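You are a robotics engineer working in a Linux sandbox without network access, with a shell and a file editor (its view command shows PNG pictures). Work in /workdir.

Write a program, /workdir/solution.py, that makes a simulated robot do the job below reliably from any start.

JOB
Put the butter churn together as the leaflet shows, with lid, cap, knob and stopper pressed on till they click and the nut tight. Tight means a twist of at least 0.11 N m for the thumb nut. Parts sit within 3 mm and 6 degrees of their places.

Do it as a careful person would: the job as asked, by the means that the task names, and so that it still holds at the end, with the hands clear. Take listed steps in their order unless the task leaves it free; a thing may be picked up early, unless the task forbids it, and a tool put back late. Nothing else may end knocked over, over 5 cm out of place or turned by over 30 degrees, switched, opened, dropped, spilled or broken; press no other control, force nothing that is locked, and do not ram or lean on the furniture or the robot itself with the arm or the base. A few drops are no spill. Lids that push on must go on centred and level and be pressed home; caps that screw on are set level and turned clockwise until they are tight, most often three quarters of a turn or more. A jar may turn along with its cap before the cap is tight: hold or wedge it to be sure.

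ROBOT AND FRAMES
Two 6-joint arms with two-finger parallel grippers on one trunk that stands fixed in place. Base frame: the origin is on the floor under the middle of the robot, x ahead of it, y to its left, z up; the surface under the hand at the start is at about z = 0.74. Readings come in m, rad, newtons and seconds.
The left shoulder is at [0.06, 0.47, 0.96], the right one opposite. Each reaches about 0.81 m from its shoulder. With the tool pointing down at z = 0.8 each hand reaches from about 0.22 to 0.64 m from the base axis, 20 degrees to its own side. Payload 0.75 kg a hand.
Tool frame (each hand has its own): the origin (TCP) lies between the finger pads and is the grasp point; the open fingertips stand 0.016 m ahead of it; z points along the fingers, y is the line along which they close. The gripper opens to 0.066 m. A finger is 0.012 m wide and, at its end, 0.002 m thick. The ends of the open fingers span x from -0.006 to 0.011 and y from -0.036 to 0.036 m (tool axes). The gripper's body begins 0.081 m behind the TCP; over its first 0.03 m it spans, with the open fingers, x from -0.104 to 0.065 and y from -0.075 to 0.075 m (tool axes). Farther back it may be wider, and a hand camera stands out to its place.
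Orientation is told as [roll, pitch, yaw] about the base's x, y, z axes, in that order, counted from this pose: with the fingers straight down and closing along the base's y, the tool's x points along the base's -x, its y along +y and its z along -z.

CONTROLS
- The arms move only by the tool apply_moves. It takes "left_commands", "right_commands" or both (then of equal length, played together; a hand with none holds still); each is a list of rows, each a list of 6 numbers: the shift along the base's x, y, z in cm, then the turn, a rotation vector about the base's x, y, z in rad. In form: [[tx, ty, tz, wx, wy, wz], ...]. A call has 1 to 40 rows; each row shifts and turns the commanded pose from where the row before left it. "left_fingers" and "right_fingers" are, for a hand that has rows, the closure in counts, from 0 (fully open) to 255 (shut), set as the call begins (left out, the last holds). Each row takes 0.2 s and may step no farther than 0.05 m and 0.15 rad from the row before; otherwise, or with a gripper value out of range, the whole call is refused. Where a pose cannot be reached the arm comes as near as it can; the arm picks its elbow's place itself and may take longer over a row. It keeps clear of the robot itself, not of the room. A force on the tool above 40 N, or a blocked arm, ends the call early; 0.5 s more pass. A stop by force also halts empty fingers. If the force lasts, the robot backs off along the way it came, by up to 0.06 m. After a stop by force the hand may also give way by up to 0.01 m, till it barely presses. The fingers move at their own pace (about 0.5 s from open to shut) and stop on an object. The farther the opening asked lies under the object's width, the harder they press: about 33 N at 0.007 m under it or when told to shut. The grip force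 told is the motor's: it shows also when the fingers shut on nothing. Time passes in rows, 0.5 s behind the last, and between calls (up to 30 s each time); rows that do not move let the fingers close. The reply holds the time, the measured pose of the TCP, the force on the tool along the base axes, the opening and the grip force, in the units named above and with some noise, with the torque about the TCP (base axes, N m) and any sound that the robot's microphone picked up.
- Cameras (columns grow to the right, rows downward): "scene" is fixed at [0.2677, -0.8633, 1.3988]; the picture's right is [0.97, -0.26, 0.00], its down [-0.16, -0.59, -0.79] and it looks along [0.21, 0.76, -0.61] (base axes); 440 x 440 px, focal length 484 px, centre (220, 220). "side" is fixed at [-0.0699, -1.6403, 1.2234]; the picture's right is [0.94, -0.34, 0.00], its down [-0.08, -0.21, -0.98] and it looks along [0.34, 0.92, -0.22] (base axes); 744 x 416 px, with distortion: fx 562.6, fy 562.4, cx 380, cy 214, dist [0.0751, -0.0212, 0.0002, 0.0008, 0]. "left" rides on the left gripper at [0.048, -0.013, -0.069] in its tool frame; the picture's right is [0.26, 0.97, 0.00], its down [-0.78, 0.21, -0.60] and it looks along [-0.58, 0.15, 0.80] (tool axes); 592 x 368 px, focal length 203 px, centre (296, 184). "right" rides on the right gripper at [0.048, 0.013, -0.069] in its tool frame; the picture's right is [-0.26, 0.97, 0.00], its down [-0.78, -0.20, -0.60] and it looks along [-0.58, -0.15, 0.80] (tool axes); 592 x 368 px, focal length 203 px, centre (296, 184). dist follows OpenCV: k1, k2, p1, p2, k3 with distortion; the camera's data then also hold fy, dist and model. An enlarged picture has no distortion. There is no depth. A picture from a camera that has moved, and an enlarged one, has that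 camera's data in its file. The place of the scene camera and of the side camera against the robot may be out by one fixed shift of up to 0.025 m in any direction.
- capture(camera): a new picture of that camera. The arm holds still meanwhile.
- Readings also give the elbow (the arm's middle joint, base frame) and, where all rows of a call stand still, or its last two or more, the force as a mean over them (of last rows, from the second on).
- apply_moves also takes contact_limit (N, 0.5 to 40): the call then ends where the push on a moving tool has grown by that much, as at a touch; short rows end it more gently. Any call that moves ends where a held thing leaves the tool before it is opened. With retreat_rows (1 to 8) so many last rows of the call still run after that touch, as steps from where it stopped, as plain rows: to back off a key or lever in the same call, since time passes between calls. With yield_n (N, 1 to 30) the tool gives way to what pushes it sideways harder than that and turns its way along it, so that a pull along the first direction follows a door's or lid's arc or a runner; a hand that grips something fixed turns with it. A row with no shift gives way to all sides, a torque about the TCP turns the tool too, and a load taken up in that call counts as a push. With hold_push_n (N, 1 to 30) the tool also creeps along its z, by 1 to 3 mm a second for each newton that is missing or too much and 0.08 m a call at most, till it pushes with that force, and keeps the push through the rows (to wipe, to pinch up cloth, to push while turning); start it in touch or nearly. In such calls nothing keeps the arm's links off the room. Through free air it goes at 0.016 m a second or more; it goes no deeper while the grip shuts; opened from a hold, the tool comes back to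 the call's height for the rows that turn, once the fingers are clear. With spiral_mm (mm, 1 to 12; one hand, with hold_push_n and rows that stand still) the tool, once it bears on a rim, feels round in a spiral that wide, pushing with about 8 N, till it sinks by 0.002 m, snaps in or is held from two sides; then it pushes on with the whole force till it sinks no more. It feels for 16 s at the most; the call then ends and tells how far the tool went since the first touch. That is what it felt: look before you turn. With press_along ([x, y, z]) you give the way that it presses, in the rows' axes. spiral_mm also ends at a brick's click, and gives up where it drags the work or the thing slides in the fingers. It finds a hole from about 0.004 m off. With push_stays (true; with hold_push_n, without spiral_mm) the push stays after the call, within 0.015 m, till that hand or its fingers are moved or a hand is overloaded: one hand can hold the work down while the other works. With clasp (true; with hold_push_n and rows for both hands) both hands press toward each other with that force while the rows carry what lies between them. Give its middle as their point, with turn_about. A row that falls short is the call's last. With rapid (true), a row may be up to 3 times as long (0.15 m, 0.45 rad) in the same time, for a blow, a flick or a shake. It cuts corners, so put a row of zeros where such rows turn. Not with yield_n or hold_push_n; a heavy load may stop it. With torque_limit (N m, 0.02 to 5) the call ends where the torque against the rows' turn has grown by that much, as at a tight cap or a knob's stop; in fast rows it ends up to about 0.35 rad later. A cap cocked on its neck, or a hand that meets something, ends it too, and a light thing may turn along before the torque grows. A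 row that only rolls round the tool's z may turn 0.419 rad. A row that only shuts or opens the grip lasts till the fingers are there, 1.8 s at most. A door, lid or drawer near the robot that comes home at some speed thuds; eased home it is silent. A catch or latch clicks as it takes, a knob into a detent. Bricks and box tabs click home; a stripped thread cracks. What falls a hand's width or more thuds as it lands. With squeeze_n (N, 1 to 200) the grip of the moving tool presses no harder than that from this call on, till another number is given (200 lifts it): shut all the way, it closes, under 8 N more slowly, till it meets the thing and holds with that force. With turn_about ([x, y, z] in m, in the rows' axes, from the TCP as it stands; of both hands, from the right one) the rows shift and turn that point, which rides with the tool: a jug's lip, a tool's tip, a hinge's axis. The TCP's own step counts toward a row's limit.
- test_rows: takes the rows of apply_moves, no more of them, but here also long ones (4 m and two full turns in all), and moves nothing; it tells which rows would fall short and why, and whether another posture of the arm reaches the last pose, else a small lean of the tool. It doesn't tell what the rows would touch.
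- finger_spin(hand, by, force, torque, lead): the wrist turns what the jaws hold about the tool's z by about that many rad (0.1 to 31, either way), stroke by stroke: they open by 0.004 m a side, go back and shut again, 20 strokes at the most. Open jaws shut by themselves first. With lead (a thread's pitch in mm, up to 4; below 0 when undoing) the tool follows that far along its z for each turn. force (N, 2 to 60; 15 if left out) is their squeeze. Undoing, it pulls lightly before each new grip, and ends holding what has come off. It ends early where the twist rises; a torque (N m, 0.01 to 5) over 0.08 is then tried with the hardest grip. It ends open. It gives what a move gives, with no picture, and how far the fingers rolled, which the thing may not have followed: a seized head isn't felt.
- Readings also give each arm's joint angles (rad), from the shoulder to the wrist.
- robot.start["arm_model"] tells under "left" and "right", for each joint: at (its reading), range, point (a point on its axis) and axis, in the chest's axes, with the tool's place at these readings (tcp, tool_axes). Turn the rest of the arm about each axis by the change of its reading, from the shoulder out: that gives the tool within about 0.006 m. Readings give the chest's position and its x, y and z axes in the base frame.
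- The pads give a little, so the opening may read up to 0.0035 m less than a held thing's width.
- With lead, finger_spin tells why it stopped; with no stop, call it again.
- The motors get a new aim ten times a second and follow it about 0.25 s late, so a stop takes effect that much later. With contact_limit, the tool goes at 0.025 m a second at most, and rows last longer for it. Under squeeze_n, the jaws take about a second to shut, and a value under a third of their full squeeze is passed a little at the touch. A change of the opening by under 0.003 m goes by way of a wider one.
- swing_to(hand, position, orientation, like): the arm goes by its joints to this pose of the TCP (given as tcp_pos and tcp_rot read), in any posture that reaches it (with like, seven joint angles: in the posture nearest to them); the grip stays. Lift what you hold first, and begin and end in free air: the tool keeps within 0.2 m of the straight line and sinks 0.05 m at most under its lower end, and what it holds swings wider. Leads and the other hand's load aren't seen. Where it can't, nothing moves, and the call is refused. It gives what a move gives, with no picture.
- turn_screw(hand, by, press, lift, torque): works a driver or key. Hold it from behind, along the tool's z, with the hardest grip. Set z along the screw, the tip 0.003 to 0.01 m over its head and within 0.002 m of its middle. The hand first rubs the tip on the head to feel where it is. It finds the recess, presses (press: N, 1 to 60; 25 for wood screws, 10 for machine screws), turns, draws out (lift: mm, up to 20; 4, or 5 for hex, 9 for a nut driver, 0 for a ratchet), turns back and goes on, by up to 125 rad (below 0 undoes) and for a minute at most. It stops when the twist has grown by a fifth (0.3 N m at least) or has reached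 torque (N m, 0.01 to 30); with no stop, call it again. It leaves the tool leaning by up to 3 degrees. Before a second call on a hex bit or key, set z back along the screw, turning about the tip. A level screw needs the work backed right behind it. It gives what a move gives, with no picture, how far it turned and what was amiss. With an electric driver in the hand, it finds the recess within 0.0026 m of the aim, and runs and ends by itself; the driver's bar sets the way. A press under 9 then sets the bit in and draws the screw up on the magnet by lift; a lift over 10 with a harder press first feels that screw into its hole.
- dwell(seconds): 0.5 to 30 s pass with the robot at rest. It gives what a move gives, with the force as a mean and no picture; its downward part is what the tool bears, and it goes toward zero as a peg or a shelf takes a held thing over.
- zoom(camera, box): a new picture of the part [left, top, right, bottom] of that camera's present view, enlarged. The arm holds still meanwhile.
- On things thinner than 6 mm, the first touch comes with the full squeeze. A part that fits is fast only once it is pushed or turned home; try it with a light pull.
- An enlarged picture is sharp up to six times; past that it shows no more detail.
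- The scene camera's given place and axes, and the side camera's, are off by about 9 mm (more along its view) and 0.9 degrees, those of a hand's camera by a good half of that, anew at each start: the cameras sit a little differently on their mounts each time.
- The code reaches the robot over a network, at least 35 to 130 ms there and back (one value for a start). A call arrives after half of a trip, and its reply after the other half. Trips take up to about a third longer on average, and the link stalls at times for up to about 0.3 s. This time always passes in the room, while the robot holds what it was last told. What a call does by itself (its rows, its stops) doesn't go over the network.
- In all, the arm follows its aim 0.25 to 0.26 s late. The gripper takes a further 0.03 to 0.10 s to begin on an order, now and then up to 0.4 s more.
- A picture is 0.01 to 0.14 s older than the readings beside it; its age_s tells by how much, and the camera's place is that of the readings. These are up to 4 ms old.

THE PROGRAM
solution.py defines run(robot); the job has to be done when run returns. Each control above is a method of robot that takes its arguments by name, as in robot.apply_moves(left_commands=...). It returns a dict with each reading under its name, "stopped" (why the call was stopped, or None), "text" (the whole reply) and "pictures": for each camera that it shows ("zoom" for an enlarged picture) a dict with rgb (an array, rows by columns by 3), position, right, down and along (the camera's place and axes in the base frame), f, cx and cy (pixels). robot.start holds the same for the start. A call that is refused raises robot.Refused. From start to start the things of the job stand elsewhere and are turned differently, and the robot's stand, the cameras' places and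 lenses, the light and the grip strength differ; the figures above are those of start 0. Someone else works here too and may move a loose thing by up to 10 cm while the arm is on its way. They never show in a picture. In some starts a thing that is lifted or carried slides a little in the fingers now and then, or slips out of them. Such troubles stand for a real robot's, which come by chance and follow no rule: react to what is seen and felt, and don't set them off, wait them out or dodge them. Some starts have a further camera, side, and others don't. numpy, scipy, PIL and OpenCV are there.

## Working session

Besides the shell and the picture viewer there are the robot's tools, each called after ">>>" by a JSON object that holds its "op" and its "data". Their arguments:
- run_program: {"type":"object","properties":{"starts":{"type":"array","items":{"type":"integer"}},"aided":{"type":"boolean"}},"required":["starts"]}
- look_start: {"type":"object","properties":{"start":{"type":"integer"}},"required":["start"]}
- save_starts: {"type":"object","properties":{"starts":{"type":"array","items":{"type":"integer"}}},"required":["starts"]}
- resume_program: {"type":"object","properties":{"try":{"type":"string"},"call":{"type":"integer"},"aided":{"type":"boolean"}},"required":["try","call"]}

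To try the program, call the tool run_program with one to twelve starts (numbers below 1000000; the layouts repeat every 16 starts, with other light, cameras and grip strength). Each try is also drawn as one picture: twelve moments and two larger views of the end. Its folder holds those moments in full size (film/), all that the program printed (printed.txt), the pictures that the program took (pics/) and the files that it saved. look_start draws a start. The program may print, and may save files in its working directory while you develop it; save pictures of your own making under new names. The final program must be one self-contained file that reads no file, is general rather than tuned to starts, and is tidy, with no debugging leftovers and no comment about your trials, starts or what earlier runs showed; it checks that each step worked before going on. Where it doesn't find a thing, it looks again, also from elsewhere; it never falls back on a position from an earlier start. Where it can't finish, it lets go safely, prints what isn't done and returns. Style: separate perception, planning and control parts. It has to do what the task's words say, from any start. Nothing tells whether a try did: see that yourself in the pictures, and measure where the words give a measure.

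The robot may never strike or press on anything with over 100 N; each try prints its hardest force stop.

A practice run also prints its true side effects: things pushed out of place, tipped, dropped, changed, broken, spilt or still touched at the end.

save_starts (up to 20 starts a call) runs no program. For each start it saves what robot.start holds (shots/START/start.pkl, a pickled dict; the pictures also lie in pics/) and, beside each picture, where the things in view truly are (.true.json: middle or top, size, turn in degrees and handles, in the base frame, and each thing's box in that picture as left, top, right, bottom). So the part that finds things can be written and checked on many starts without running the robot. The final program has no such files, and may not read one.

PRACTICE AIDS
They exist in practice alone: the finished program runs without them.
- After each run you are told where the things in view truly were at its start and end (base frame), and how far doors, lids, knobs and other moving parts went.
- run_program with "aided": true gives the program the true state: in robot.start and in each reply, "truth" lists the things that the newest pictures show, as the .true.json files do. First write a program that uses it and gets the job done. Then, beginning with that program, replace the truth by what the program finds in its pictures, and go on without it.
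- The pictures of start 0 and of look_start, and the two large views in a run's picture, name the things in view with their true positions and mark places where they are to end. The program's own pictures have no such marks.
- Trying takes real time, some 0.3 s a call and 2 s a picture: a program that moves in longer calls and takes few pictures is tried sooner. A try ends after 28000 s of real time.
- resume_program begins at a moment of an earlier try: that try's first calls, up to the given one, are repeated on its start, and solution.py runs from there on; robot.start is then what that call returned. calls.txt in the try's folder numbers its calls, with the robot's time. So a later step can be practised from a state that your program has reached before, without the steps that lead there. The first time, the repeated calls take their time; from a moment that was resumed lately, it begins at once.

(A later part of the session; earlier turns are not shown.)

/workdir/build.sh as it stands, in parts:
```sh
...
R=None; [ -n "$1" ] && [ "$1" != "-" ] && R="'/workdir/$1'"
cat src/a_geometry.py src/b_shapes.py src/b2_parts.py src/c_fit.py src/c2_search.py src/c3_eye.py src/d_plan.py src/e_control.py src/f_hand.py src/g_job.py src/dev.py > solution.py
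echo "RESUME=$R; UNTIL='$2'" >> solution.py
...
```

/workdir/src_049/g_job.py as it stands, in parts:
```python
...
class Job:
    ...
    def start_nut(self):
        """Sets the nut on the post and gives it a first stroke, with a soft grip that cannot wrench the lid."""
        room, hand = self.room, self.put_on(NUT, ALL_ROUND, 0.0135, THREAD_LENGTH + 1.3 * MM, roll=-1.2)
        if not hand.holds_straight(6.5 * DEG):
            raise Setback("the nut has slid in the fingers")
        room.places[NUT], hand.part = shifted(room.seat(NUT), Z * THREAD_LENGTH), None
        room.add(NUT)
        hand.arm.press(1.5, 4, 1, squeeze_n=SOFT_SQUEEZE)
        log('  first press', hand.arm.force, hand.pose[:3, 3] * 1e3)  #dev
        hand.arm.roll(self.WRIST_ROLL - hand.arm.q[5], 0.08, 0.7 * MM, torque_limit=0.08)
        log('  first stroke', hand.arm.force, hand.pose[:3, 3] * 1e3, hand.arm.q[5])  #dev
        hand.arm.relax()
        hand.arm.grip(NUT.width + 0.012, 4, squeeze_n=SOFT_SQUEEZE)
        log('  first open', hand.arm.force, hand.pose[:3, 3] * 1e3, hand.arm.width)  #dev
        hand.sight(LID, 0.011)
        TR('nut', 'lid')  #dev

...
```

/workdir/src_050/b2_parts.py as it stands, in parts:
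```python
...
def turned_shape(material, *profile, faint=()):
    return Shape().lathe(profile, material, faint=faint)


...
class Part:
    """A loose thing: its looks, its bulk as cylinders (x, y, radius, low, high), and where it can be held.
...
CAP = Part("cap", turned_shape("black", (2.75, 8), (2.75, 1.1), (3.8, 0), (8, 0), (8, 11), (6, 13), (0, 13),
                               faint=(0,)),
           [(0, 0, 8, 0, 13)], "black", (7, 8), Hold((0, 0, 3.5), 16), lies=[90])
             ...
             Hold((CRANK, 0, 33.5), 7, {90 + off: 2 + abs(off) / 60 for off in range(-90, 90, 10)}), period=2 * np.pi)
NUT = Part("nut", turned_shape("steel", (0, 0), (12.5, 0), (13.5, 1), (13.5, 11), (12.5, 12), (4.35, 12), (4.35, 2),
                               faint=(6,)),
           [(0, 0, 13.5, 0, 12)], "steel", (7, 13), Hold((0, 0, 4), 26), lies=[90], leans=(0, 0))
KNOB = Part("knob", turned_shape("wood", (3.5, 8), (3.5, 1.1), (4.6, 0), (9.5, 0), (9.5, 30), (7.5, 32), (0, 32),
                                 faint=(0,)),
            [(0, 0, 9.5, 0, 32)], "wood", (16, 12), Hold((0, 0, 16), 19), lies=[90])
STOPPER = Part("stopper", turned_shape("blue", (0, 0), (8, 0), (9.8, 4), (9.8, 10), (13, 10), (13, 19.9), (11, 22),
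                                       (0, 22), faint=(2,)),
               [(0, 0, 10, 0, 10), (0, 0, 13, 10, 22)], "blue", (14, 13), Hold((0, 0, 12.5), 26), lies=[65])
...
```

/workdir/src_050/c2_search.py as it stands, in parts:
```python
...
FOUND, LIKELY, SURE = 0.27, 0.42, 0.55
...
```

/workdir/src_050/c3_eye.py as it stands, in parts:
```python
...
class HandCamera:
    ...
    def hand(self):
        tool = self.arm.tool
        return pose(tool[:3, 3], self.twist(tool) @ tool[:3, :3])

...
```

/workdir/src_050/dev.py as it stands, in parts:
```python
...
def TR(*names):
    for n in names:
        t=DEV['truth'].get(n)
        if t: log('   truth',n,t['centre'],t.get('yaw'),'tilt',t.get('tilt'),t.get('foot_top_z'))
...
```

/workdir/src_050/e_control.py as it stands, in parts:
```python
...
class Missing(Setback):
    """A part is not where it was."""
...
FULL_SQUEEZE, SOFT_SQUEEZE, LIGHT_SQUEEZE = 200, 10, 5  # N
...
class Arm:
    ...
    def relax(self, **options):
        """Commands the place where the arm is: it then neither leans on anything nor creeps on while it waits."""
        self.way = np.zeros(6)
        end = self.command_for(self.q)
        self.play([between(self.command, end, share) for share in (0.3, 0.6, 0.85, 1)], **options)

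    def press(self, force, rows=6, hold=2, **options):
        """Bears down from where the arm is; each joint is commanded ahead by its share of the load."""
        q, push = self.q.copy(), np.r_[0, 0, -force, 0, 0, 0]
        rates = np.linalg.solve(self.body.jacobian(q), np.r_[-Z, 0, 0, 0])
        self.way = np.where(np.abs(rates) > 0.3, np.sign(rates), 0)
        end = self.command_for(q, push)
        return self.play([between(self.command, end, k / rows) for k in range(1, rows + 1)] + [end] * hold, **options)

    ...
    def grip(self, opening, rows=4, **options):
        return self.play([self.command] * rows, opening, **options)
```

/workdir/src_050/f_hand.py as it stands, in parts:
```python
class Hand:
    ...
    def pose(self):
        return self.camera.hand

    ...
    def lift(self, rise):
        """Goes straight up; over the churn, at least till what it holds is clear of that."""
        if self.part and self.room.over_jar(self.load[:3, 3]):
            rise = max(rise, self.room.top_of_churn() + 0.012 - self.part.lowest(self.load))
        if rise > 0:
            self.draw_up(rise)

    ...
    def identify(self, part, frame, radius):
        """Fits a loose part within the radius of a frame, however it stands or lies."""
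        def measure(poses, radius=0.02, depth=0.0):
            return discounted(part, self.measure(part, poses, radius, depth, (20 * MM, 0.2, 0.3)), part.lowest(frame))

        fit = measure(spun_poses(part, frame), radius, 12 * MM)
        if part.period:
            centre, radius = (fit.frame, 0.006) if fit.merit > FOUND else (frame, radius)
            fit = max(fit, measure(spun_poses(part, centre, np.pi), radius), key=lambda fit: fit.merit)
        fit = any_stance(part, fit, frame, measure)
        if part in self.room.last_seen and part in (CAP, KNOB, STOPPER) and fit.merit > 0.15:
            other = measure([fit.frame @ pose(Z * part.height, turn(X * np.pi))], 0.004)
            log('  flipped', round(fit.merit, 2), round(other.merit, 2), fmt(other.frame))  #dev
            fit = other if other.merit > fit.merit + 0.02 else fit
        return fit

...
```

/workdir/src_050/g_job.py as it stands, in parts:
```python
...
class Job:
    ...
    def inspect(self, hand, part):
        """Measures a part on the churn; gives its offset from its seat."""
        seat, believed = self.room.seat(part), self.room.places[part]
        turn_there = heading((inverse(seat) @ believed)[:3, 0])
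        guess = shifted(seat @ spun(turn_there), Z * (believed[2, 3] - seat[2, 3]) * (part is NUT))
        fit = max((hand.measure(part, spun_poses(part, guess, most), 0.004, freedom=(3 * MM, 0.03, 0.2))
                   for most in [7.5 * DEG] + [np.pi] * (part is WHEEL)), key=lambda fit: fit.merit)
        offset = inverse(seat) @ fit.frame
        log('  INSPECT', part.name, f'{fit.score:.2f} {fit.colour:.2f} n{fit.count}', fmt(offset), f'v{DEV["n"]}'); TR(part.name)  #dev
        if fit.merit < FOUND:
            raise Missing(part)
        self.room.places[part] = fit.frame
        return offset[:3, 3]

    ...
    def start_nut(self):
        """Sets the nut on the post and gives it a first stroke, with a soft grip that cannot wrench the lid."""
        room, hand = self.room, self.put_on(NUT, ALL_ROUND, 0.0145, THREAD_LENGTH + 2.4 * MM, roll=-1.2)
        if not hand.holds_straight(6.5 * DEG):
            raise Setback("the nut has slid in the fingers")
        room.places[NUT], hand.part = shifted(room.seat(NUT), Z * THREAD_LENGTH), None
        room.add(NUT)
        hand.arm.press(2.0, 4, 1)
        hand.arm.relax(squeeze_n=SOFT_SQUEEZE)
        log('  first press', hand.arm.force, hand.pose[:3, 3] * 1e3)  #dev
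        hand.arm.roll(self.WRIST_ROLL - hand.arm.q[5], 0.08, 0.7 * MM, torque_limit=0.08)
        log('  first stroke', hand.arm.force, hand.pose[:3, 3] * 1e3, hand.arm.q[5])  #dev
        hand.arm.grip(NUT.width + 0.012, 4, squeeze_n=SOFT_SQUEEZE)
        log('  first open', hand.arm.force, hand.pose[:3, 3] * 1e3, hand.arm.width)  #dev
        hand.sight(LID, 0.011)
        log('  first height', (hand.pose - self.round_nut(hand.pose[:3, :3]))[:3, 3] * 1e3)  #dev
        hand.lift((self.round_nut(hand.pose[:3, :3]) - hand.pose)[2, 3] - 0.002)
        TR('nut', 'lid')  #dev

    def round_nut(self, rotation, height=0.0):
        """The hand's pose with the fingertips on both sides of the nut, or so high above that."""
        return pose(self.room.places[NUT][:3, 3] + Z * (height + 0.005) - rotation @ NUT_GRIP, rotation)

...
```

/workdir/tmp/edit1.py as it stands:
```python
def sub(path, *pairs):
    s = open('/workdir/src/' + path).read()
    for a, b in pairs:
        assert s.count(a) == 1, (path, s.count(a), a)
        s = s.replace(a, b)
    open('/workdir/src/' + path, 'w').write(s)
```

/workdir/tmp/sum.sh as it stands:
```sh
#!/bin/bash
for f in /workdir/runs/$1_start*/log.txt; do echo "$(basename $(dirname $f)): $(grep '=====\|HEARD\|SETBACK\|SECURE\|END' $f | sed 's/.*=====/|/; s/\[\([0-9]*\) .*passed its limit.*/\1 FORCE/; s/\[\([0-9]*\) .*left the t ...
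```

View /workdir/tmp/o.png

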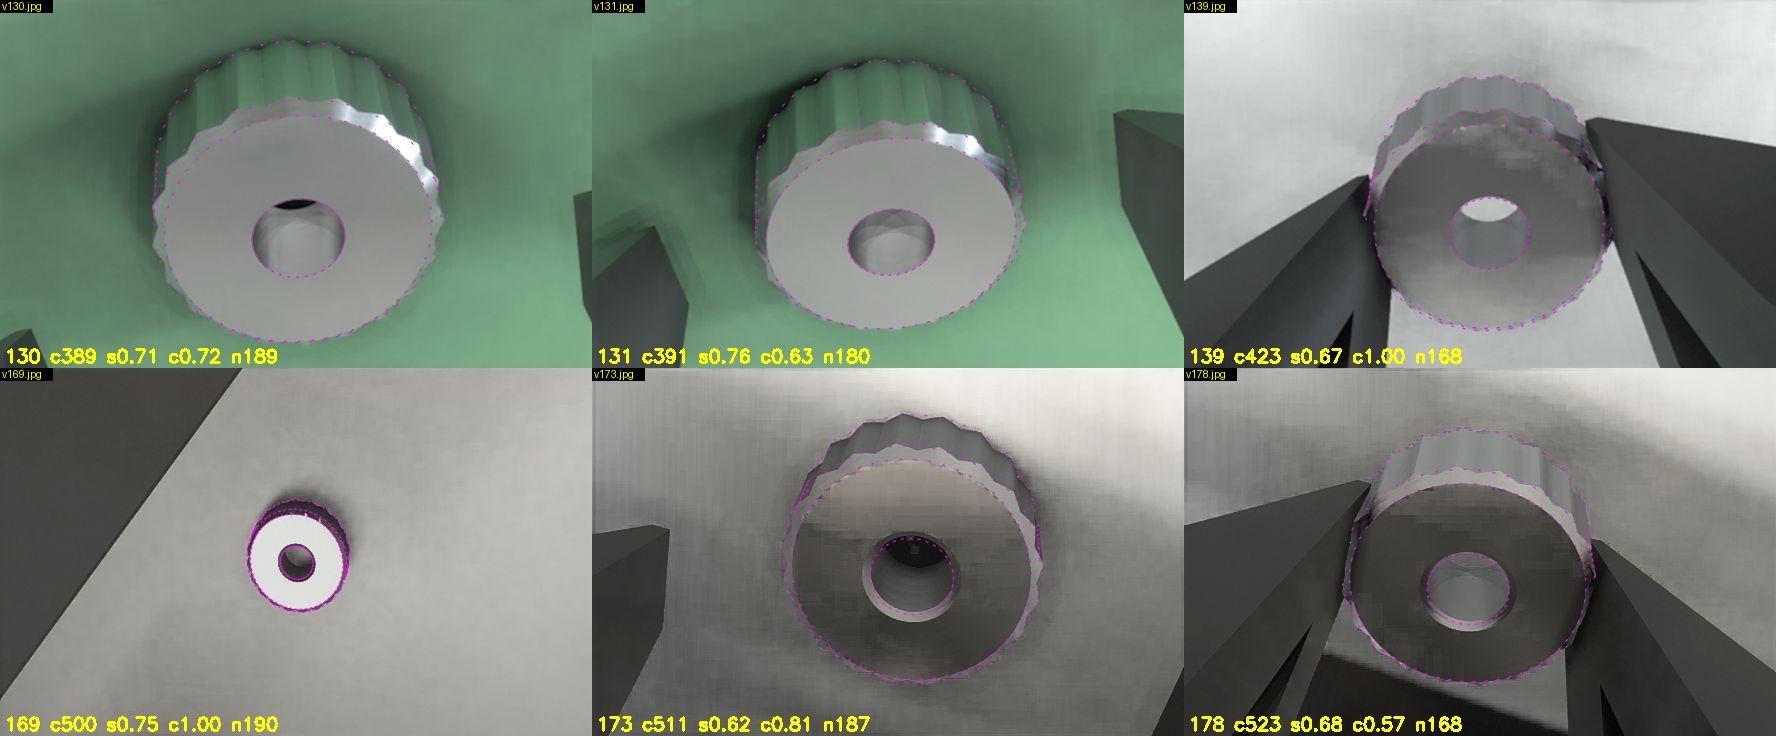

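```bash
cd /workdir; for p in paddle gear cap wheel knob stopper; do echo -n "$p: "; grep -h "INSPECT $p" runs/04[5-9]*/log.txt runs/050*/log.txt | awk '{print $5}' | sort -n | head -24 | tr '\n' ' '; echo; done; for r in 045 047 048 049; do tmp/sum.sh $r | cut -c1-420; done
```

```text
paddle: 0.49 0.53 0.56 0.57 0.58 0.58 0.59 0.59 0.59 0.60 0.60 0.60 0.60 0.60 0.60 0.61 0.61 0.61 0.61 0.61 0.61 0.61 0.61 0.61 
gear: 0.57 0.60 0.63 0.63 0.63 0.64 0.65 0.66 0.66 0.67 0.68 0.68 0.68 0.68 0.69 0.69 0.69 0.69 0.69 0.69 0.69 0.70 0.70 0.70 
cap: 0.31 0.32 0.32 0.32 0.32 0.32 0.33 0.33 0.34 0.34 0.34 0.34 0.35 0.35 0.83 0.84 0.85 0.86 0.86 0.88 0.88 0.89 0.89 0.89 
wheel: 0.09 0.18 0.22 0.30 0.34 0.35 0.37 0.41 0.42 0.43 0.44 0.44 0.44 0.45 0.45 0.45 0.45 0.45 0.45 0.46 0.46 0.46 0.47 0.48 
knob: 0.00 0.05 0.06 0.08 0.08 0.12 0.14 0.14 0.15 0.16 0.17 0.17 0.17 0.18 0.18 0.19 0.19 0.19 0.20 0.20 0.21 0.21 0.21 0.21 
stopper: 0.29 0.51 0.53 0.53 0.54 0.55 0.56 0.56 0.57 0.57 0.57 0.57 0.57 0.57 0.57 0.58 0.59 0.59 0.60 0.60 0.60 0.60 0.61 0.61 
045_start0: | jar | paddle | lid 145 snap | gear | cap 240 snap | wheel | nut | knob 511 snap | stopper 552 snap END cpu 62 
045_start1: | jar 74 LOST None 74 ! stopped in row 7 (right hand): the held thing left the tool; the commanded pose is now the measured one | paddle | lid 180 snap | gear | cap 272 snap | wheel | nut | knob 543 snap | stopper 581 snap END cpu 80 
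045_start10: | jar | paddle | lid 163 snap | gear | cap 270 snap | wheel | nut | knob 488 snap | stopper 552 snap END cpu 64 
045_start12: | jar | paddle | lid 149 snap | gear | cap 277 snap | wheel | nut | knob 527 snap | stopper 577 snap END cpu 71 
045_start13: | jar | paddle | lid 159 snap | gear | cap 269 snap | wheel | nut 360 pop 373 ! the nut does not go on 500 snap | knob 539 snap | stopper 605 snap END cpu 74 
045_start14: | jar | paddle 96 ! the paddle cannot be made out in the hand 104 ! the paddle cannot be made out in the hand 111 ! the paddle cannot be made out in the hand 118 ! the paddle cannot be made out in the hand 125 ! the paddle cannot be made out in the hand 132 ! the paddle cannot be made out in the hand 139 ! the paddle cannot be made out in the hand END cpu 25 
045_start15: | jar | paddle | lid 179 snap | gear | cap 285 snap | wheel | nut | knob 520 snap | stopper 559 snap 564 pop END cpu 79 
045_start3: | jar | paddle | lid 163 snap | gear | cap 273 snap | wheel | nut | knob 556 snap | stopper 600 snap 605 pop END cpu 76 
045_start4: | jar | paddle 102 ! the jar is not where it was 113 ! the jar is not where it was 124 ! the jar is not where it was 135 ! the jar is not where it was 146 ! the jar is not where it was 157 ! the jar is not where it was 168 ! the jar is not where it was END cpu 27 
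045_start5: | jar | paddle | lid 159 snap | gear | cap 243 snap | wheel | nut | knob 494 snap | stopper 559 snap 560 pop END cpu 69 
045_start6: | jar 62 ! the knob is in the way | paddle | lid 200 snap | gear | cap 308 snap | wheel | nut 369 LOST None 369 ! stopped in row 9 (right hand): the held thing left the tool; the commanded pose is now the measured one 635 ! the nut is not where it was 663 ! the right hand cannot take the nut 671 ! the right hand cannot take the nut 679 ! the right hand cannot take the nut 687 ! the right hand cannot take 
045_start7: | jar 92 ! the jar is not where it was | paddle | lid 202 snap | gear | cap 278 snap | wheel | nut | knob 495 ! the right hand has no room there 498 ! the right hand has no room there 501 ! the right hand has no room there 528 ! the right hand has no room there 531 ! the right hand has no room there 534 ! the right hand has no room there 581 snap | stopper 643 snap END cpu 69 
047_start11: | jar | paddle | lid 167 snap | gear | cap 244 snap | wheel | nut 321 ! the nut has not caught its thread 328 ! the lid is not where it was 332 FORCE 332 FORCE 336 FORCE 336 FORCE 340 FORCE 340 FORCE 344 FORCE 344 FORCE 348 FORCE 348 FORCE 353 pop 359 pop END cpu 54 
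047_start14: | jar | paddle | lid 157 snap | gear 184 ! the gear has slid in the fingers | cap 310 snap | wheel | nut 388 pop 393 snap | knob 547 snap | stopper 584 snap END cpu 69 
047_start2: | jar | paddle | lid 159 snap | gear 172 ! the gear is not where it was | cap 266 snap | wheel | nut | knob 515 snap | stopper 549 snap END cpu 67 
047_start20: | jar 65 ! the jar is not where it was 90 LOST None 90 ! stopped in row 8 (right hand): the held thing left the tool; the commanded pose is now the measured one | paddle | lid 198 snap | gear | cap 310 snap | wheel | nut | knob 577 snap | stopper 615 snap END cpu 87 
047_start22: | jar 91 ! the gear is in the way | paddle | lid 232 snap | gear | cap 303 snap | wheel | nut | knob 526 snap | stopper 566 snap 571 pop END cpu 72 
047_start26: | jar | paddle | lid 155 snap | gear | cap 272 snap | wheel | nut 409 ! the nut does not go on 427 pop | knob 557 snap 564 snap | stopper 600 snap END cpu 87 
047_start30: | jar | paddle | lid 160 snap | gear | cap 276 snap | wheel | nut | knob 518 snap | stopper 562 snap END cpu 66 
047_start4: | jar | paddle | lid 166 snap | gear | cap 280 snap | wheel | nut | knob 542 snap | stopper 579 snap END cpu 72 
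047_start6: | jar 62 ! the knob is in the way | paddle | lid 207 snap | gear | cap 327 snap | wheel | nut 408 pop 413 snap | knob 535 snap | stopper 567 snap 572 pop END cpu 68 
047_start7: | jar 63 ! the cap is not where it was | paddle | lid 159 snap | gear | cap 262 snap | wheel | nut 343 pop 346 ! the nut has not caught its thread 354 ! the lid is not where it was 358 thud, thud 368 ! the lid is not where it was 382 ! the lid is not where it was 396 ! the lid is not where it was 410 ! the lid is not where it was 424 ! the lid is not where it was END cpu 69 
047_start8: | jar 80 ! the jar is not where it was | paddle | lid 201 snap | gear | cap 294 snap | wheel | nut | knob 571 snap | stopper 608 snap 613 pop END cpu 107 
047_start9: | jar | paddle | lid 196 snap | gear | cap 294 snap | wheel | nut | knob 537 snap | stopper 576 snap END cpu 76 
048_start11: | jar | paddle | lid 161 snap | gear | cap 243 snap 245 pop SECURE cap 1 2 253 snap | wheel | nut 326 pop 328 snap | knob 439 ! the knob is not where it was 498 ! the knob is not where it was 551 thud 559 ! the knob is not where it was 601 LOST None 601 ! stopped in row 4 (left hand): the held thing left the tool; the commanded pose is now the measured one 694 ! the wheel has shifted 704 ! the wheel has 
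048_start16: | jar | paddle | lid 166 snap | gear | cap 240 snap 243 pop SECURE cap 1 2 SECURE lid 1 2 SECURE cap 1 2 SECURE lid 1 2 SECURE cap 1 2 323 ! the cap is not where it was 324 thud, thud, thud, thud 339 ! the cap is not where it was 353 ! the cap is not where it was 367 ! the cap is not where it was 381 ! the cap is not where it was 395 ! the cap is not where it was 409 ! the cap is not where it was END cpu
048_start19: | jar | paddle | lid 157 snap | gear | cap 283 snap | wheel | nut 485 LOST None 489 ! stopped in row 14 (right hand): the held thing left the tool; the commanded pose is now the measured one | knob 612 ! the knob is not where it was 671 ! the knob is not where it was 725 thud 733 ! the knob is not where it was 767 FORCE 767 FORCE 785 FORCE 785 FORCE 801 FORCE 801 FORCE 819 FORCE 819 FORCE END cpu 143 
048_start21: | jar | paddle 92 ! the paddle is not where it was | lid 190 snap | gear | cap 281 snap | wheel | nut 358 pop 360 snap 384 ! the left hand does not come to its place 394 ! the wheel is not where it was | knob 587 ! the knob is not where it was 830 ! the left hand cannot take the knob 841 ! the left hand cannot take the knob 852 ! the left hand cannot take the knob 863 ! the left hand cannot take the knob
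048_start23: | jar | paddle | lid 186 snap | gear | cap 258 snap | wheel | nut 337 pop 339 snap 420 LOST None 424 ! stopped in row 38 (right hand): the held thing left the tool; the commanded pose is now the measured one | knob 518 ! the knob is not where it was 583 ! the knob is not where it was 638 thud 646 ! the knob is not where it was 736 ! the knob does not sit in its place 786 ! the knob is not where it was 83
048_start27: | jar 58 ! the jar is not where it was | paddle | lid 183 snap | gear | cap 270 snap | wheel | nut 349 pop 351 snap 375 ! the left hand does not come to its place 385 ! the wheel is not where it was 446 ! the nut has shifted | knob 615 snap | stopper 699 snap END cpu 107 
048_start28: | jar | paddle | lid 178 snap | gear | cap 283 snap 285 pop SECURE cap 1 2 294 snap | wheel | nut | knob 528 thud 536 ! the knob is not where it was 561 ! the right hand cannot take the knob 568 ! the right hand cannot take the knob 575 ! the right hand cannot take the knob 582 ! the right hand cannot take the knob 589 ! the right hand cannot take the knob 596 ! the right hand cannot take the knob END cp
048_start33: | jar | paddle | lid 167 snap | gear | cap 262 snap 263 pop SECURE cap 1 2 272 snap | wheel | nut 386 pop 388 snap | knob 567 ! the knob is not where it was 628 ! the knob is not where it was 691 ! the knob is not where it was 756 ! the knob is not where it was 815 ! the knob is not where it was 878 ! the knob is not where it was 946 ! the knob is not where it was END cpu 175 
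048_start42: | jar | paddle | lid 168 snap | gear | cap 283 snap 284 pop SECURE cap 1 2 293 snap | wheel | nut | knob 518 thud 526 ! the knob is not where it was 549 ! the right hand cannot take the knob 560 ! the right hand cannot take the knob 571 ! the right hand cannot take the knob 582 ! the right hand cannot take the knob 593 ! the right hand cannot take the knob 604 ! the right hand cannot take the knob END cp
048_start45: | jar | paddle | lid 180 snap | gear | cap 289 snap | wheel | nut 439 LOST None 443 ! stopped in row 19 (left hand): the held thing left the tool; the commanded pose is now the measured one | knob 569 ! the knob is not where it was 632 ! the knob is not where it was 698 ! the knob is not where it was 763 ! the knob is not where it was 790 ! the knob is not where it was 848 thud 853 ! the lid is not where
048_start47: 182 ! not found: gear | jar | paddle | lid 468 snap | gear | cap 559 snap | wheel | nut | knob 807 thud 815 ! the knob is not where it was 904 thud 912 ! the knob is not where it was 1018 thud 1025 ! the wheel is not where it was 1038 ! the knob is not where it was 1116 thud 1124 ! the knob is not where it was 1172 thud 1180 ! the knob is not where it was 1199 FORCE 1199 FORCE END cpu 191 
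048_start7: | jar 63 ! the cap is not where it was | paddle | lid 171 snap | gear | cap 261 snap 262 pop SECURE cap 1 2 271 snap | wheel | nut 353 pop 355 snap | knob 520 ! the knob is not where it was 588 ! the knob is not where it was 609 ! the right hand cannot take the knob 617 ! the right hand cannot take the knob 624 ! the right hand cannot take the knob 631 ! the right hand cannot take the knob 638 ! the right
049_start11: | jar | paddle | lid 155 snap | gear | cap 246 snap | wheel | nut | knob 429 ! the knob is not where it was 454 ! the left hand does not come to its place 522 snap | stopper 614 snap END cpu 94 
049_start16: | jar | paddle | lid 166 snap | gear | cap 250 snap | wheel | nut 337 LOST None 337 ! stopped in row 7 (right hand): the held thing left the tool; the commanded pose is now the measured one | knob 523 snap | stopper 559 snap END cpu 95 
049_start19: | jar | paddle | lid 159 snap | gear | cap 273 snap | wheel | nut 359 LOST None 359 ! stopped in row 11 (right hand): the held thing left the tool; the commanded pose is now the measured one 404 ! the right hand does not come to its place 408 FORCE 408 FORCE 412 LOST pop 412 ! stopped in row 40 (right hand): the held thing left the tool; the commanded pose is now the measured one 492 ! the nut is not in 
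049_start21: | jar | paddle | lid 150 snap | gear | cap 244 snap | wheel | nut | knob 500 snap | stopper 564 snap END cpu 96 
049_start22: | jar 94 ! the gear is in the way | paddle | lid 226 snap | gear | cap 325 snap | wheel | nut | knob 541 snap | stopper 576 snap END cpu 92 
049_start23: | jar | paddle 120 ! the paddle is not where it was | lid 201 ! the left hand does not come to its place 221 ! the lid does not go into the jar 251 snap | gear | cap 330 snap | wheel | nut 477 LOST None 481 ! stopped in row 28 (right hand): the held thing left the tool; the commanded pose is now the measured one | knob 589 snap | stopper 651 snap END cpu 115 
049_start27: | jar | paddle | lid 165 snap | gear | cap 248 snap | wheel | nut | knob 520 snap | stopper 608 snap END cpu 92 
049_start28: | jar | paddle | lid 169 snap | gear | cap 277 snap | wheel | nut 382 ! the right hand does not come to its place | knob 529 snap | stopper 573 snap END cpu 97 
049_start33: | jar | paddle 93 ! the paddle is not where it was | lid 215 snap | gear | cap 299 snap | wheel | nut | knob 575 snap | stopper 615 ! the stopper cannot be made out in the hand 676 snap END cpu 144 
049_start45: | jar | paddle | lid 173 snap | gear | cap 279 snap | wheel | nut | knob 476 snap | stopper 543 snap END cpu 93 
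049_start47: | jar | paddle | lid 246 snap | gear | cap 342 snap | wheel | nut | knob 575 snap | stopper 615 snap END cpu 106 
049_start7: | jar | paddle | lid 190 snap | gear 201 ! the gear is not where it was | cap 283 snap | wheel | nut | knob 499 snap | stopper 559 snap END cpu 84 
```

```bash
cd /workdir; for p in knob stopper cap; do echo -n "$p: "; grep -h "INSPECT $p" runs/04[579]*/log.txt runs/050*/log.txt | awk '{print $5"/"$6}' | sort -n | head -30 | tr '\n' ' '; echo; done; sed -n 1,60p src/c_fit.py | grep -n -A12 'class Fit'; grep -n -A16 'class Fit' src/c_fit.py; awk '/===== knob/,/===== stopper/' runs/049_start11/log.txt | grep -v 'miss \|  lean\|truth [ljpgwcsnb]' | cut -c1-170 | head -70
```

```text
knob: 0.78/1.00 0.79/1.00 0.80/1.00 0.81/1.00 0.83/0.98 0.83/1.00 0.83/1.00 0.84/1.00 0.84/1.00 0.84/1.00 0.85/1.00 0.85/1.00 0.86/0.96 0.86/1.00 0.86/1.00 0.87/0.96 0.87/0.97 0.87/0.98 0.87/1.00 0.87/1.00 0.87/1.00 0.88/1.00 0.88/1.00 0.88/1.00 0.88/1.00 0.88/1.00 0.89/0.76 0.89/0.99 0.90/0.83 0.90/1.00 
stopper: 0.29/0.00 0.51/0.34 0.53/1.00 0.53/1.00 0.54/1.00 0.55/1.00 0.56/1.00 0.56/1.00 0.57/1.00 0.57/1.00 0.57/1.00 0.57/1.00 0.57/1.00 0.57/1.00 0.57/1.00 0.58/1.00 0.59/1.00 0.59/1.00 0.60/1.00 0.60/1.00 0.60/1.00 0.60/1.00 0.61/0.97 0.61/1.00 0.61/1.00 0.61/1.00 0.61/1.00 0.62/0.97 0.62/0.99 0.62/1.00 
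cap: 0.83/0.30 0.85/0.78 0.86/0.17 0.86/0.76 0.88/0.39 0.89/0.23 0.89/0.50 0.89/0.78 0.90/0.26 0.90/0.65 0.90/0.67 0.91/0.53 0.91/0.56 0.91/0.57 0.92/0.18 0.92/0.43 0.92/0.51 0.92/0.52 0.92/0.56 0.92/0.74 0.93/0.39 0.93/0.44 0.93/0.45 0.93/0.47 0.93/0.52 0.93/0.53 0.93/0.58 0.94/0.28 0.94/0.35 0.94/0.44 
84:class Fit:
85-    """A fitted pose, the share of the edges that were found, and the pose's uncertainty."""
86-
87-    def __init__(self, frame, score=0.0, count=0, spread_of_pose=None):
88-        self.frame, self.score, self.count, self.covariance = frame, score, count, spread_of_pose
89-        self.colour, self.shown, self.hand = 0.5, 1.0, None
90-
91-    @property
92-    def merit(self):
93-        return self.score * (0.5 + 0.5 * self.colour) * min(1.0, self.count / 40)
94-
95-    def doubt(self, point=(0, 0, 0)):
96-        """Standard deviation of a point of the thing, in its worst direction."""
97-        if self.covariance is None:
98-            return np.inf
99-        rates = np.hstack([np.eye(3), np.cross(np.eye(3), np.asarray(point, float)).T])
100-        return float(np.sqrt(np.linalg.eigvalsh(rates @ self.covariance @ rates.T)[-1]))
[422 775s] ===== knob
[426 789s] sight knob 0.89 0.98 n164 [558.9  81.7 745.1] tilt 0.2 yaw 0.0 v136
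[429 792s] sight knob 0.03 0.00 n159 [558.4  83.8 749.1] tilt 1.6 yaw 0.1 v137
[429 792s] SETBACK the knob is not where it was 
[429 792s]    truth knob [0.558, 0.013, 0.756] 168.0 tilt 0 [0.74, 0.772]
[434 801s] scout knob 0.88 0.96 m0.86 n166 [555.5   7.  744. ] tilt 0.1 yaw 0.0 err[-3 -6  4] T0 cpu 64
[438 805s]   flipped 0.88 0.61 [555.   10.  776.7] tilt 179.8 yaw 0.0
[438 805s] sight knob 0.88 1.00 n160 [555.   10.1 746.8] tilt 0.2 yaw 0.0 v139
[442 807s] sight knob 0.89 1.00 n151 [555.    9.9 746.6] tilt 0.2 yaw 0.1 v140
[444 810s] sight knob 0.94 0.98 n148 [555.   10.  746.9] tilt 0.1 yaw 0.1 v141
[446 812s] sight knob 0.94 1.00 n147 [555.2   9.9 746.8] tilt 0.0 yaw 0.1 v142
[448 815s] sight knob 0.95 0.99 n148 [555.2  10.  746.8] tilt 0.0 yaw 0.1 v143
[450 817s] sight knob 0.94 0.99 n148 [555.3   9.9 746.6] tilt 0.0 yaw 0.1 v144
[452 820s] sight knob 0.95 0.99 n147 [555.    9.8 747. ] tilt 0.0 yaw 0.1 v145
[454 822s] sight knob 0.93 0.99 n147 [555.3   9.9 746.9] tilt 0.0 yaw 0.1 v146
[454 822s] SETBACK the left hand does not come to its place 
[454 822s]    truth knob [0.558, 0.013, 0.756] 168.0 tilt 0 [0.74, 0.772]
[461 829s]   flipped 0.88 0.61 [555.3  10.  776.7] tilt 179.9 yaw 0.1
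[461 829s] sight knob 0.88 1.00 n162 [555.3  10.1 746.9] tilt 0.1 yaw 0.1 v148
[465 832s] sight knob 0.91 1.00 n152 [555.2   9.9 746.7] tilt 0.1 yaw 0.2 v149
[467 834s] sight knob 0.94 1.00 n148 [555.1   9.9 746.8] tilt 0.1 yaw 0.2 v150
[469 837s] sight knob 0.95 0.99 n148 [555.5  10.  746.8] tilt 0.0 yaw 0.1 v151
[471 839s] sight knob 0.95 0.97 n148 [555.1   9.8 746.9] tilt 0.0 yaw 0.1 v152
[473 842s] sight knob 0.95 0.99 n147 [555.2  10.  747. ] tilt 0.0 yaw 0.1 v153
[475 844s] sight knob 0.95 0.99 n148 [555.1  10.  746.8] tilt 0.0 yaw 0.1 v154
[477 847s]   gripped 0.0175 32.5 [12.3  0.4 31.5] tilt 144.9 yaw 131.0 [-0.75  0.98  1.08 -0.    0.44  0.05]
[479 849s]   load 0.92 1.00 [ 9.8  0.1 30.7] tilt 145.6 yaw 131.2 0.0175 v155
[482 860s]   load 0.94 0.57 [ 9.8  0.1 30.7] tilt 145.5 yaw 131.1 0.0175 v156
[484 864s]   lower 4.0 [-1.73  0.13 20.22] [-7.8  7.1  5.5]
[485 866s]   lower 4.0 [-0.5  -0.74 16.85] [-3.7  3.6  3.4]
[486 867s]   lower 4.0 [-0.62 -0.75 13.45] [-4.1  4.2  4.5]
[487 869s]   lower 4.0 [-0.62 -0.75 12.55] [-5.4  4.4 12.4]
[489 872s]   opened [ 5.5 -5.1 -1.5] [304.3 241.5 767.6] 0.0286
[494 882s]   flipped 0.97 0.62 [300.4 248.9 770.4] tilt 179.7 yaw 165.7
[494 882s] sight knob 0.97 1.00 n162 [300.3 248.8 740.4] tilt 0.4 yaw 165.7 v158
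[498 885s] sight knob 0.90 1.00 n163 [300.5 249.1 740.8] tilt 0.3 yaw 165.7 v159
[500 888s] sight knob 0.88 0.99 n164 [300.6 249.2 741.2] tilt 0.3 yaw 165.7 v160
[502 890s] sight knob 0.89 1.00 n163 [300.8 249.2 741.4] tilt 0.2 yaw 165.6 v161
[504 893s]   gripped 0.0176 33.2 [ 2.1  1.4 33. ] tilt 179.2 yaw -28.3 [-0.74  0.34  2.22  0.    0.54  0.05]
[506 895s]   load 0.91 0.87 [ 1.2  0.  31.6] tilt 179.7 yaw -28.3 0.0176 v162
[508 901s] sight lid 0.78 0.76 n435 [267.2  -0.1 863.8] tilt 0.7 yaw -175.9 v163
[509 901s] sight lid 0.78 0.74 n437 [266.6   0.9 863.6] tilt 0.1 yaw -175.7 v164
[511 901s]   INSPECT wheel 0.67 0.99 n612 [ 0.3 -0.1 -0.8] tilt 0.6 yaw -124.8 v166
[512 901s]   load 0.91 0.99 [ 1.3 -0.  31.5] tilt 179.6 yaw -28.4 0.0176 v167
[514 910s] track wheel 0.67 0.83 n445 [228.2  -1.8 879.9] tilt 0.2 yaw 59.4 v168
[515 910s]   load 0.87 1.00 [ 1.3 -0.  31.5] tilt 179.7 yaw -28.4 0.0176 v169
[516 912s]   lower 8.0 [ 1.16 -0.54 11.29] [ 1.  -3.4  5.1]
[517 914s]   lower 8.0 [ 1.75 -0.94  3.89] [ 0.3 -3.   5.9]
[518 916s]   lower 5.9 [ 2.12 -0.97  1.38] [  7.7 -15.8   2.3]
[519 918s]   lower 3.4 [ 2.35 -1.28  1.48] [ 3.5 -6.4 -2.7]
[520 918s]   load 0.84 1.00 [ 1.2  0.  31.5] tilt 179.7 yaw -28.3 0.0176 v170
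[521 918s] track wheel 0.66 0.82 n353 [228.6  -2.  880.8] tilt 0.5 yaw 58.8 v171
[521 918s]   REL knob [-0.8 -0.1  1.3] tilt 0.3 yaw 0.4
[521 918s]    truth knob [0.26, 0.047, 0.925] -44.0 tilt 1 [0.909, 0.942]
[522 920s]   > apply_moves None HEARD snap
[522 920s]   press 6 [ 0.5 -3.1  9.9] [256.   39.8 940.9] 4.3
[523 922s]   eased [-2.4  1.6  6.7] [256.   40.1 940.7] 11.6
[524 924s]   opened [-1.5  1.5  3.2] [256.3  40.6 939.1] 0.0288
[526 926s] track lid 0.73 0.96 n486 [266.6   1.2 864. ] tilt 0.4 yaw -176.7 v172
[527 926s]   INSPECT knob 0.92 1.00 n163 [-0.   0.7  0.7] tilt 1.8 yaw 90.4 v173
[527 926s]    truth knob [0.26, 0.047, 0.924] -43.0 tilt 2 [0.908, 0.941]
[527 926s] CHECKPOINT knob call 527 cpu 76
[527 926s] ===== stopper
```

```bash
cd /workdir; ls runs/050_start49/film | tr '\n' ' '; python3 - <<'E'
from PIL import Image
a=Image.open('start0/pics/000_scene.png').convert('RGB').resize((880,880)); b=Image.open('start0/pics/000_side.png').convert('RGB').crop((200,0,640,416)).resize((931,880))
o=Image.new('RGB',(1811,880)); o.paste(a,(0,0)); o.paste(b,(880,0)); o.save('tmp/o.png')
E
```

```text
00_0s.png 01_29s.png 02_71s.png 03_95s.png 04_126s.png 05_181s.png 06_236s.png 07_332s.png 08_417s.png 09_524s.png 10_728s.png 11_768s.png 
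```

View /workdir/tmp/o.png

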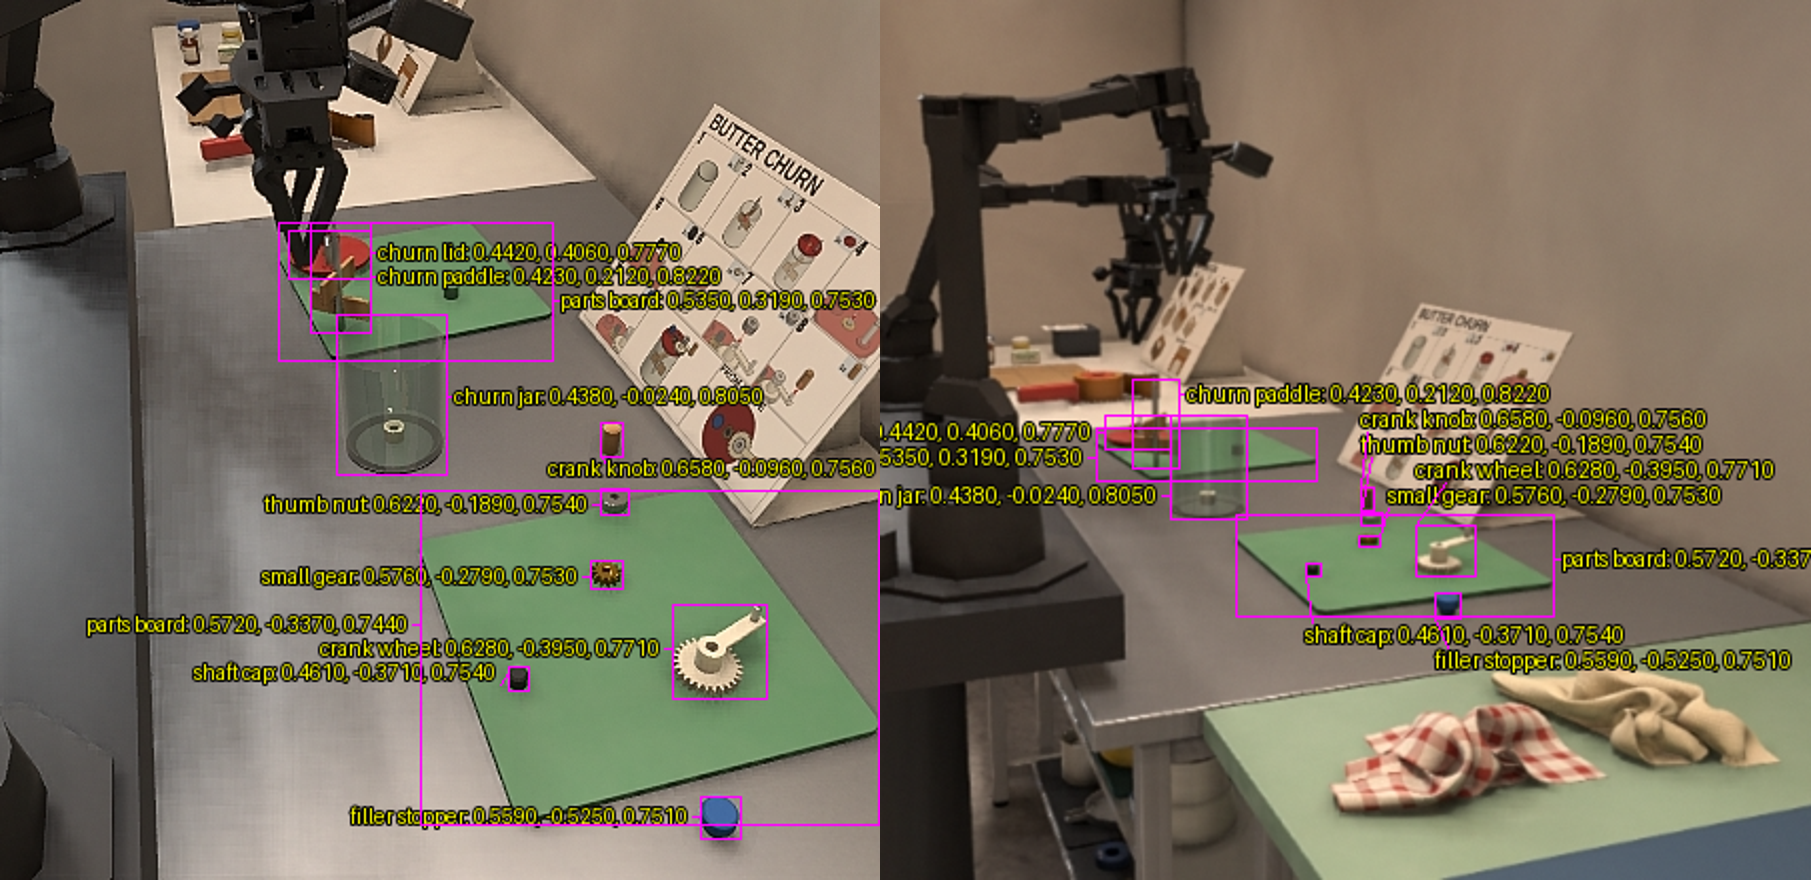

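```bash
cd /workdir/tmp; cat > e61.py <<'E'
from edit1 import sub
sub('g_job.py',
('''        hand.arm.press(2.0, 4, 1)
        hand.arm.relax(squeeze_n=SOFT_SQUEEZE)
''','''        hand.arm.press(1.5, 4, 1, squeeze_n=SOFT_SQUEEZE)
'''),
('''hand.arm.q[5])  #dev
        hand.arm.grip(NUT.width + 0.012, 4, squeeze_n=SOFT_SQUEEZE)
''','''hand.arm.q[5])  #dev
        hand.arm.relax()
        hand.arm.grip(NUT.width + 0.012, 4, squeeze_n=SOFT_SQUEEZE)
'''),
('''        hand.lift((self.round_nut(hand.pose[:3, :3]) - hand.pose)[2, 3] - 0.002)
        TR('nut', 'lid')  #dev
''','''        hand.lift((self.round_nut(hand.pose[:3, :3]) - hand.pose)[2, 3] - 0.002)
        self.inspect(hand, NUT)
'''),
('''Sets the nut on the post and gives it a first stroke, with a soft grip that cannot wrench the lid.''',
 '''Sets the nut on the post and gives it a first stroke, bearing down in a soft grip that spares the lid.'''),
('''        if fit.merit < FOUND:
            raise Missing(part)
        self.room.places[part] = fit.frame''','''        if fit.merit < FOUND or fit.score < LIKELY and not part.period:
            raise Missing(part)
        self.room.places[part] = fit.frame'''),
)
sub('b2_parts.py',
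('''NUT = Part("nut", turned_shape("steel", (0, 0), (12.5, 0), (13.5, 1), (13.5, 11), (12.5, 12), (4.35, 12), (4.35, 2),
                               faint=(6,)),''','''NUT = Part("nut", turned_shape("steel", (4.35, 1), (5.35, 0), (12.5, 0), (13.5, 1), (13.5, 11), (12.5, 12), (4.35, 12),
                               (4.35, 2), faint=(7,)),'''))
sub('f_hand.py',('part in (CAP, KNOB, STOPPER) and fit.merit > 0.15','part in (CAP, NUT, KNOB, STOPPER) and fit.merit > 0.15'))
E
python3 e61.py; cd ..; ./build.sh; sed -n 1,189p src/b_shapes.py
```

```text
# =============================================================================
# Models of the things
# =============================================================================

MATERIALS = ["red", "blue", "green", "wood", "brass", "black", "ivory", "steel"]


class Shape:
    """Creases, round walls and solid cores of a rigid thing. Built in mm, kept in metres.

    A crease sample is a row of: point, tangent, the normals of its two faces,
    whether it is convex, and how far it lies inside its own core.
    A spot is a row of: point, normal and the number of its material.
    """

    def __init__(self):
        self.creases = np.zeros((0, 14))
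        self.spots = np.zeros((0, 7))
        self.walls, self.cylinders, self.blocks = [], [], []

    def crease(self, points, tangents, first, second, convex=True, inset=0.0):
        columns = np.broadcast_arrays(np.asarray(points, float) * MM, tangents, first, second)
        flags = np.tile([convex, inset * MM], (len(columns[0]), 1))
        self.creases = np.vstack([self.creases, np.hstack([*columns, flags])])

    def spot(self, points, normals, material):
        points, normals = np.broadcast_arrays(np.asarray(points, float) * MM, normals)
        number = np.full((len(points), 1), MATERIALS.index(material))
        self.spots = np.vstack([self.spots, np.hstack([points, normals, number])])

    def lathe(self, profile, material=None, at=(0, 0), faint=(), solid=True):
        """A turned form. The (radius, height) profile runs out, up and in again round the material."""
        profile, centre = np.array(profile, float), np.r_[at, 0.0]
        steps = np.diff(profile, axis=0)
        normals = unit(steps[:, ::-1] * [1, -1])
        for k, (radius, height) in enumerate(profile):
            a, b = max(k - 1, 0), min(k, len(steps) - 1)
            if radius == 0 or k in faint:
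                continue
            ring = circle(round(8 * np.sqrt(round(radius))) * 2)
            convex = steps[a, 0] * steps[b, 1] - steps[a, 1] * steps[b, 0] >= 0
            sunk = normals[a, 0] < -0.1 and normals[b, 1] < 0.99
            self.crease(centre + ring * radius + Z * height, np.cross(Z, ring),
                        ring * normals[a, 0] + Z * normals[a, 1], ring * normals[b, 0] + Z * normals[b, 1],
                        convex, 4.0 * sunk)
        for (r0, z0), (r1, z1), normal in zip(profile, profile[1:], normals):
            if z1 > z0:
                self.walls.append(np.array([*at, r0, z0, r1, z1]) * MM)
                if solid:
                    self.cylinders.append(np.array([*at, min(r0, r1) - 0.25, z0, z1]) * MM)
            length = np.hypot(r1 - r0, z1 - z0)
            if material and length > 2.5 and z1 >= z0:
                for share in (0.5,) if length < 9 else (0.25, 0.75):
                    ring = circle(10)
                    self.spot(centre + ring * (r0 + share * (r1 - r0)) + Z * (z0 + share * (z1 - z0)),
                              ring * normal[0] + Z * normal[1], material)
        return self

    def prism(self, outline, low, high, material=None, hidden=(), step=2.0, hole=False):
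        """A convex outline (anticlockwise) drawn up from low to high; hidden sides join other material."""
        corners = np.c_[np.array(outline, float), np.zeros(len(outline))]
        sides = np.roll(corners, -1, axis=0) - corners
        normals = np.cross(unit(sides), Z)
        for k, (corner, side, normal) in enumerate(zip(corners, sides, normals)):
            if k in hidden:
                continue
            along = corner + spread(norm(side), step)[:, None] * side
            self.crease(along + Z * high, unit(side), -normal if hole else normal, Z)
            if hole:
                continue
            self.crease(along + Z * low, unit(side), normal, -Z)
            if (k - 1) % len(corners) not in hidden and normal @ normals[k - 1] < 0.8:
                heights = low + spread(high - low, 1.5 * step) * (high - low)
                self.crease(corner + heights[:, None] * Z, Z, normal, normals[k - 1])
            if material and norm(side) > 8:
                grid = [corner + u * side + Z * (low + v * (high - low)) for u in (0.2, 0.5, 0.8) for v in (0.3, 0.7)]
                self.spot(grid, normal, material)
        if not hole:
            if material:
                self.spot((corners + corners.mean(axis=0)) / 2 + Z * high, Z, material)
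            offsets = np.r_[np.sum(normals * corners, axis=1), high, -low] - 0.12
            self.blocks.append(np.c_[np.vstack([normals, Z, -Z]), offsets * MM])
        return self

    def taper(self, near, far, material=None, step=1.5):
        """A block between two rings of corners; of the far ring's own edges none is drawn."""
        near, far = np.array(near, float), np.array(far, float)
        middle = np.mean([near, far], axis=(0, 1))

        def outward(a, b, c):
            normal = unit(np.cross(b - a, c - a))
            return normal * np.sign(normal @ (a - middle))

        following = np.roll(near, -1, axis=0)
        faces = [outward(*corners) for corners in zip(near, following, far)]
        end = outward(*near[:3])
        for k, face in enumerate(faces):
            for goal, neighbour in ((following[k], end), (far[k], faces[k - 1])):
                edge = goal - near[k]
                self.crease(near[k] + spread(norm(edge), step)[:, None] * edge, unit(edge), face, neighbour)
        if material:
            self.spot((near + following + far + np.roll(far, -1, axis=0)) / 4, np.array(faces), material)
        return self.solid(np.vstack([near, far]))

    def solid(self, corners):
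        planes = np.unique(ConvexHull(corners).equations.round(5), axis=0)
        self.blocks.append(np.c_[planes[:, :3], (-planes[:, 3] - 0.12) * MM])
        return self

    def teeth(self, count, phase, flank, low, high):
        """Gear teeth; the flank is a list of (radius, half width) from root to tip."""
        outline = np.array([(r, -w) for r, w in flank] + [(r, w) for r, w in flank[::-1]])
        for k in range(count):
            rotation = turn(Z * (phase + 2 * np.pi * k / count))[:2, :2]
            self.prism(outline @ rotation.T, low, high, hidden=(len(outline) - 1,), step=3.0)
        return self

    def joined(self, others):
        """A copy of the shape with round ones added, each given with its place."""
        whole = copy.deepcopy(self)
        for shape, (x, y, z) in others:
            whole.creases = np.vstack([whole.creases, shape.creases + np.r_[x, y, z, np.zeros(11)]])
            whole.spots = np.vstack([whole.spots, shape.spots + np.r_[x, y, z, np.zeros(4)]])
            whole.walls += [wall + (x, y, 0, z, 0, z) for wall in shape.walls]
            whole.cylinders += [core + (x, y, 0, z, z) for core in shape.cylinders]
        return whole

    def hides(self, points, eye):
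        """Which of the points the shape covers from the eye, both in its own frame."""
        rays = eye - points
        covered = np.zeros(len(points), bool)
        with np.errstate(divide="ignore", invalid="ignore"):
            for x, y, radius, low, high in self.cylinders:
                flat = points[:, :2] - (x, y)
                a, b = np.sum(rays[:, :2] ** 2, axis=1), np.sum(flat * rays[:, :2], axis=1)
                root = np.sqrt(b * b - a * (np.sum(flat ** 2, axis=1) - radius ** 2))
                ends = (np.array([[low + 0.1 * MM], [high - 0.1 * MM]]) - points[:, 2]) / rays[:, 2]
                enter = np.maximum(np.maximum((-b - root) / a, ends.min(axis=0)), 0)
                covered |= enter < np.minimum(np.minimum((root - b) / a, ends.max(axis=0)), 1)
            for planes in self.blocks:
                rate = planes[:, :3] @ rays.T
                share = (planes[:, 3:] - planes[:, :3] @ points.T) / rate
                covered |= (np.where(rate < 0, share, 0).max(axis=0) < np.where(rate >= 0, share, 1).min(axis=0))
        return covered

    def outline(self, eye):
        """Points and tangents of all edges that show from the eye."""
        rows = self.creases
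        rays = unit(eye - rows[:, :3])
        first, second = (np.sum(rays * rows[:, k:k + 3], axis=1) > 0.03 for k in (6, 9))
        keep = np.where(rows[:, 12] > 0, first | second, first & second)
        points, tangents, insets = [rows[keep, :3]], [rows[keep, 3:6]], [rays[keep] * rows[keep, 13:]]
        for x, y, r0, z0, r1, z1 in self.walls:
            flat = eye[:2] - (x, y)
            cosine = (r0 + (r1 - r0) / (z1 - z0) * (eye[2] - z0)) / max(norm(flat), 1e-6)
            if abs(cosine) > 0.97:
                continue
            for side in (-1, 1):
                out = turn(Z * (heading(flat) + side * np.arccos(cosine)))[:, 0]
                low, high = out * r0 + (x, y, z0), out * r1 + (x, y, z1)
                shares = spread(z1 - z0, max(1.3 * MM, (z1 - z0) / 25))
                points.append(low + shares[:, None] * (high - low))
                tangents.append(np.tile(unit(high - low), (len(shares), 1)))
                insets.append(np.zeros((len(shares), 3)))
        points, tangents, insets = map(np.vstack, (points, tangents, insets))
        seen = ~self.hides(points + insets, eye)
        return points[seen], tangents[seen]

    def patches(self, eye):
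        """Points and materials of the spots that show from the eye."""
        rows = self.spots[np.sum(unit(eye - self.spots[:, :3]) * self.spots[:, 3:6], axis=1) > 0.25]
        rows = rows[~self.hides(rows[:, :3], eye)]
        return rows[:, :3], rows[:, 6].astype(int)


def circle(count):
    angles = np.arange(count) * 2 * np.pi / count
    return np.c_[np.cos(angles), np.sin(angles), np.zeros(count)]


def spread(length, step):
    count = max(1, round(length / step))
    return (np.arange(count) + 0.5) / count


def box(x0, x1, half):
    return np.array([(x0, -half), (x1, -half), (x1, half), (x0, half)])
```

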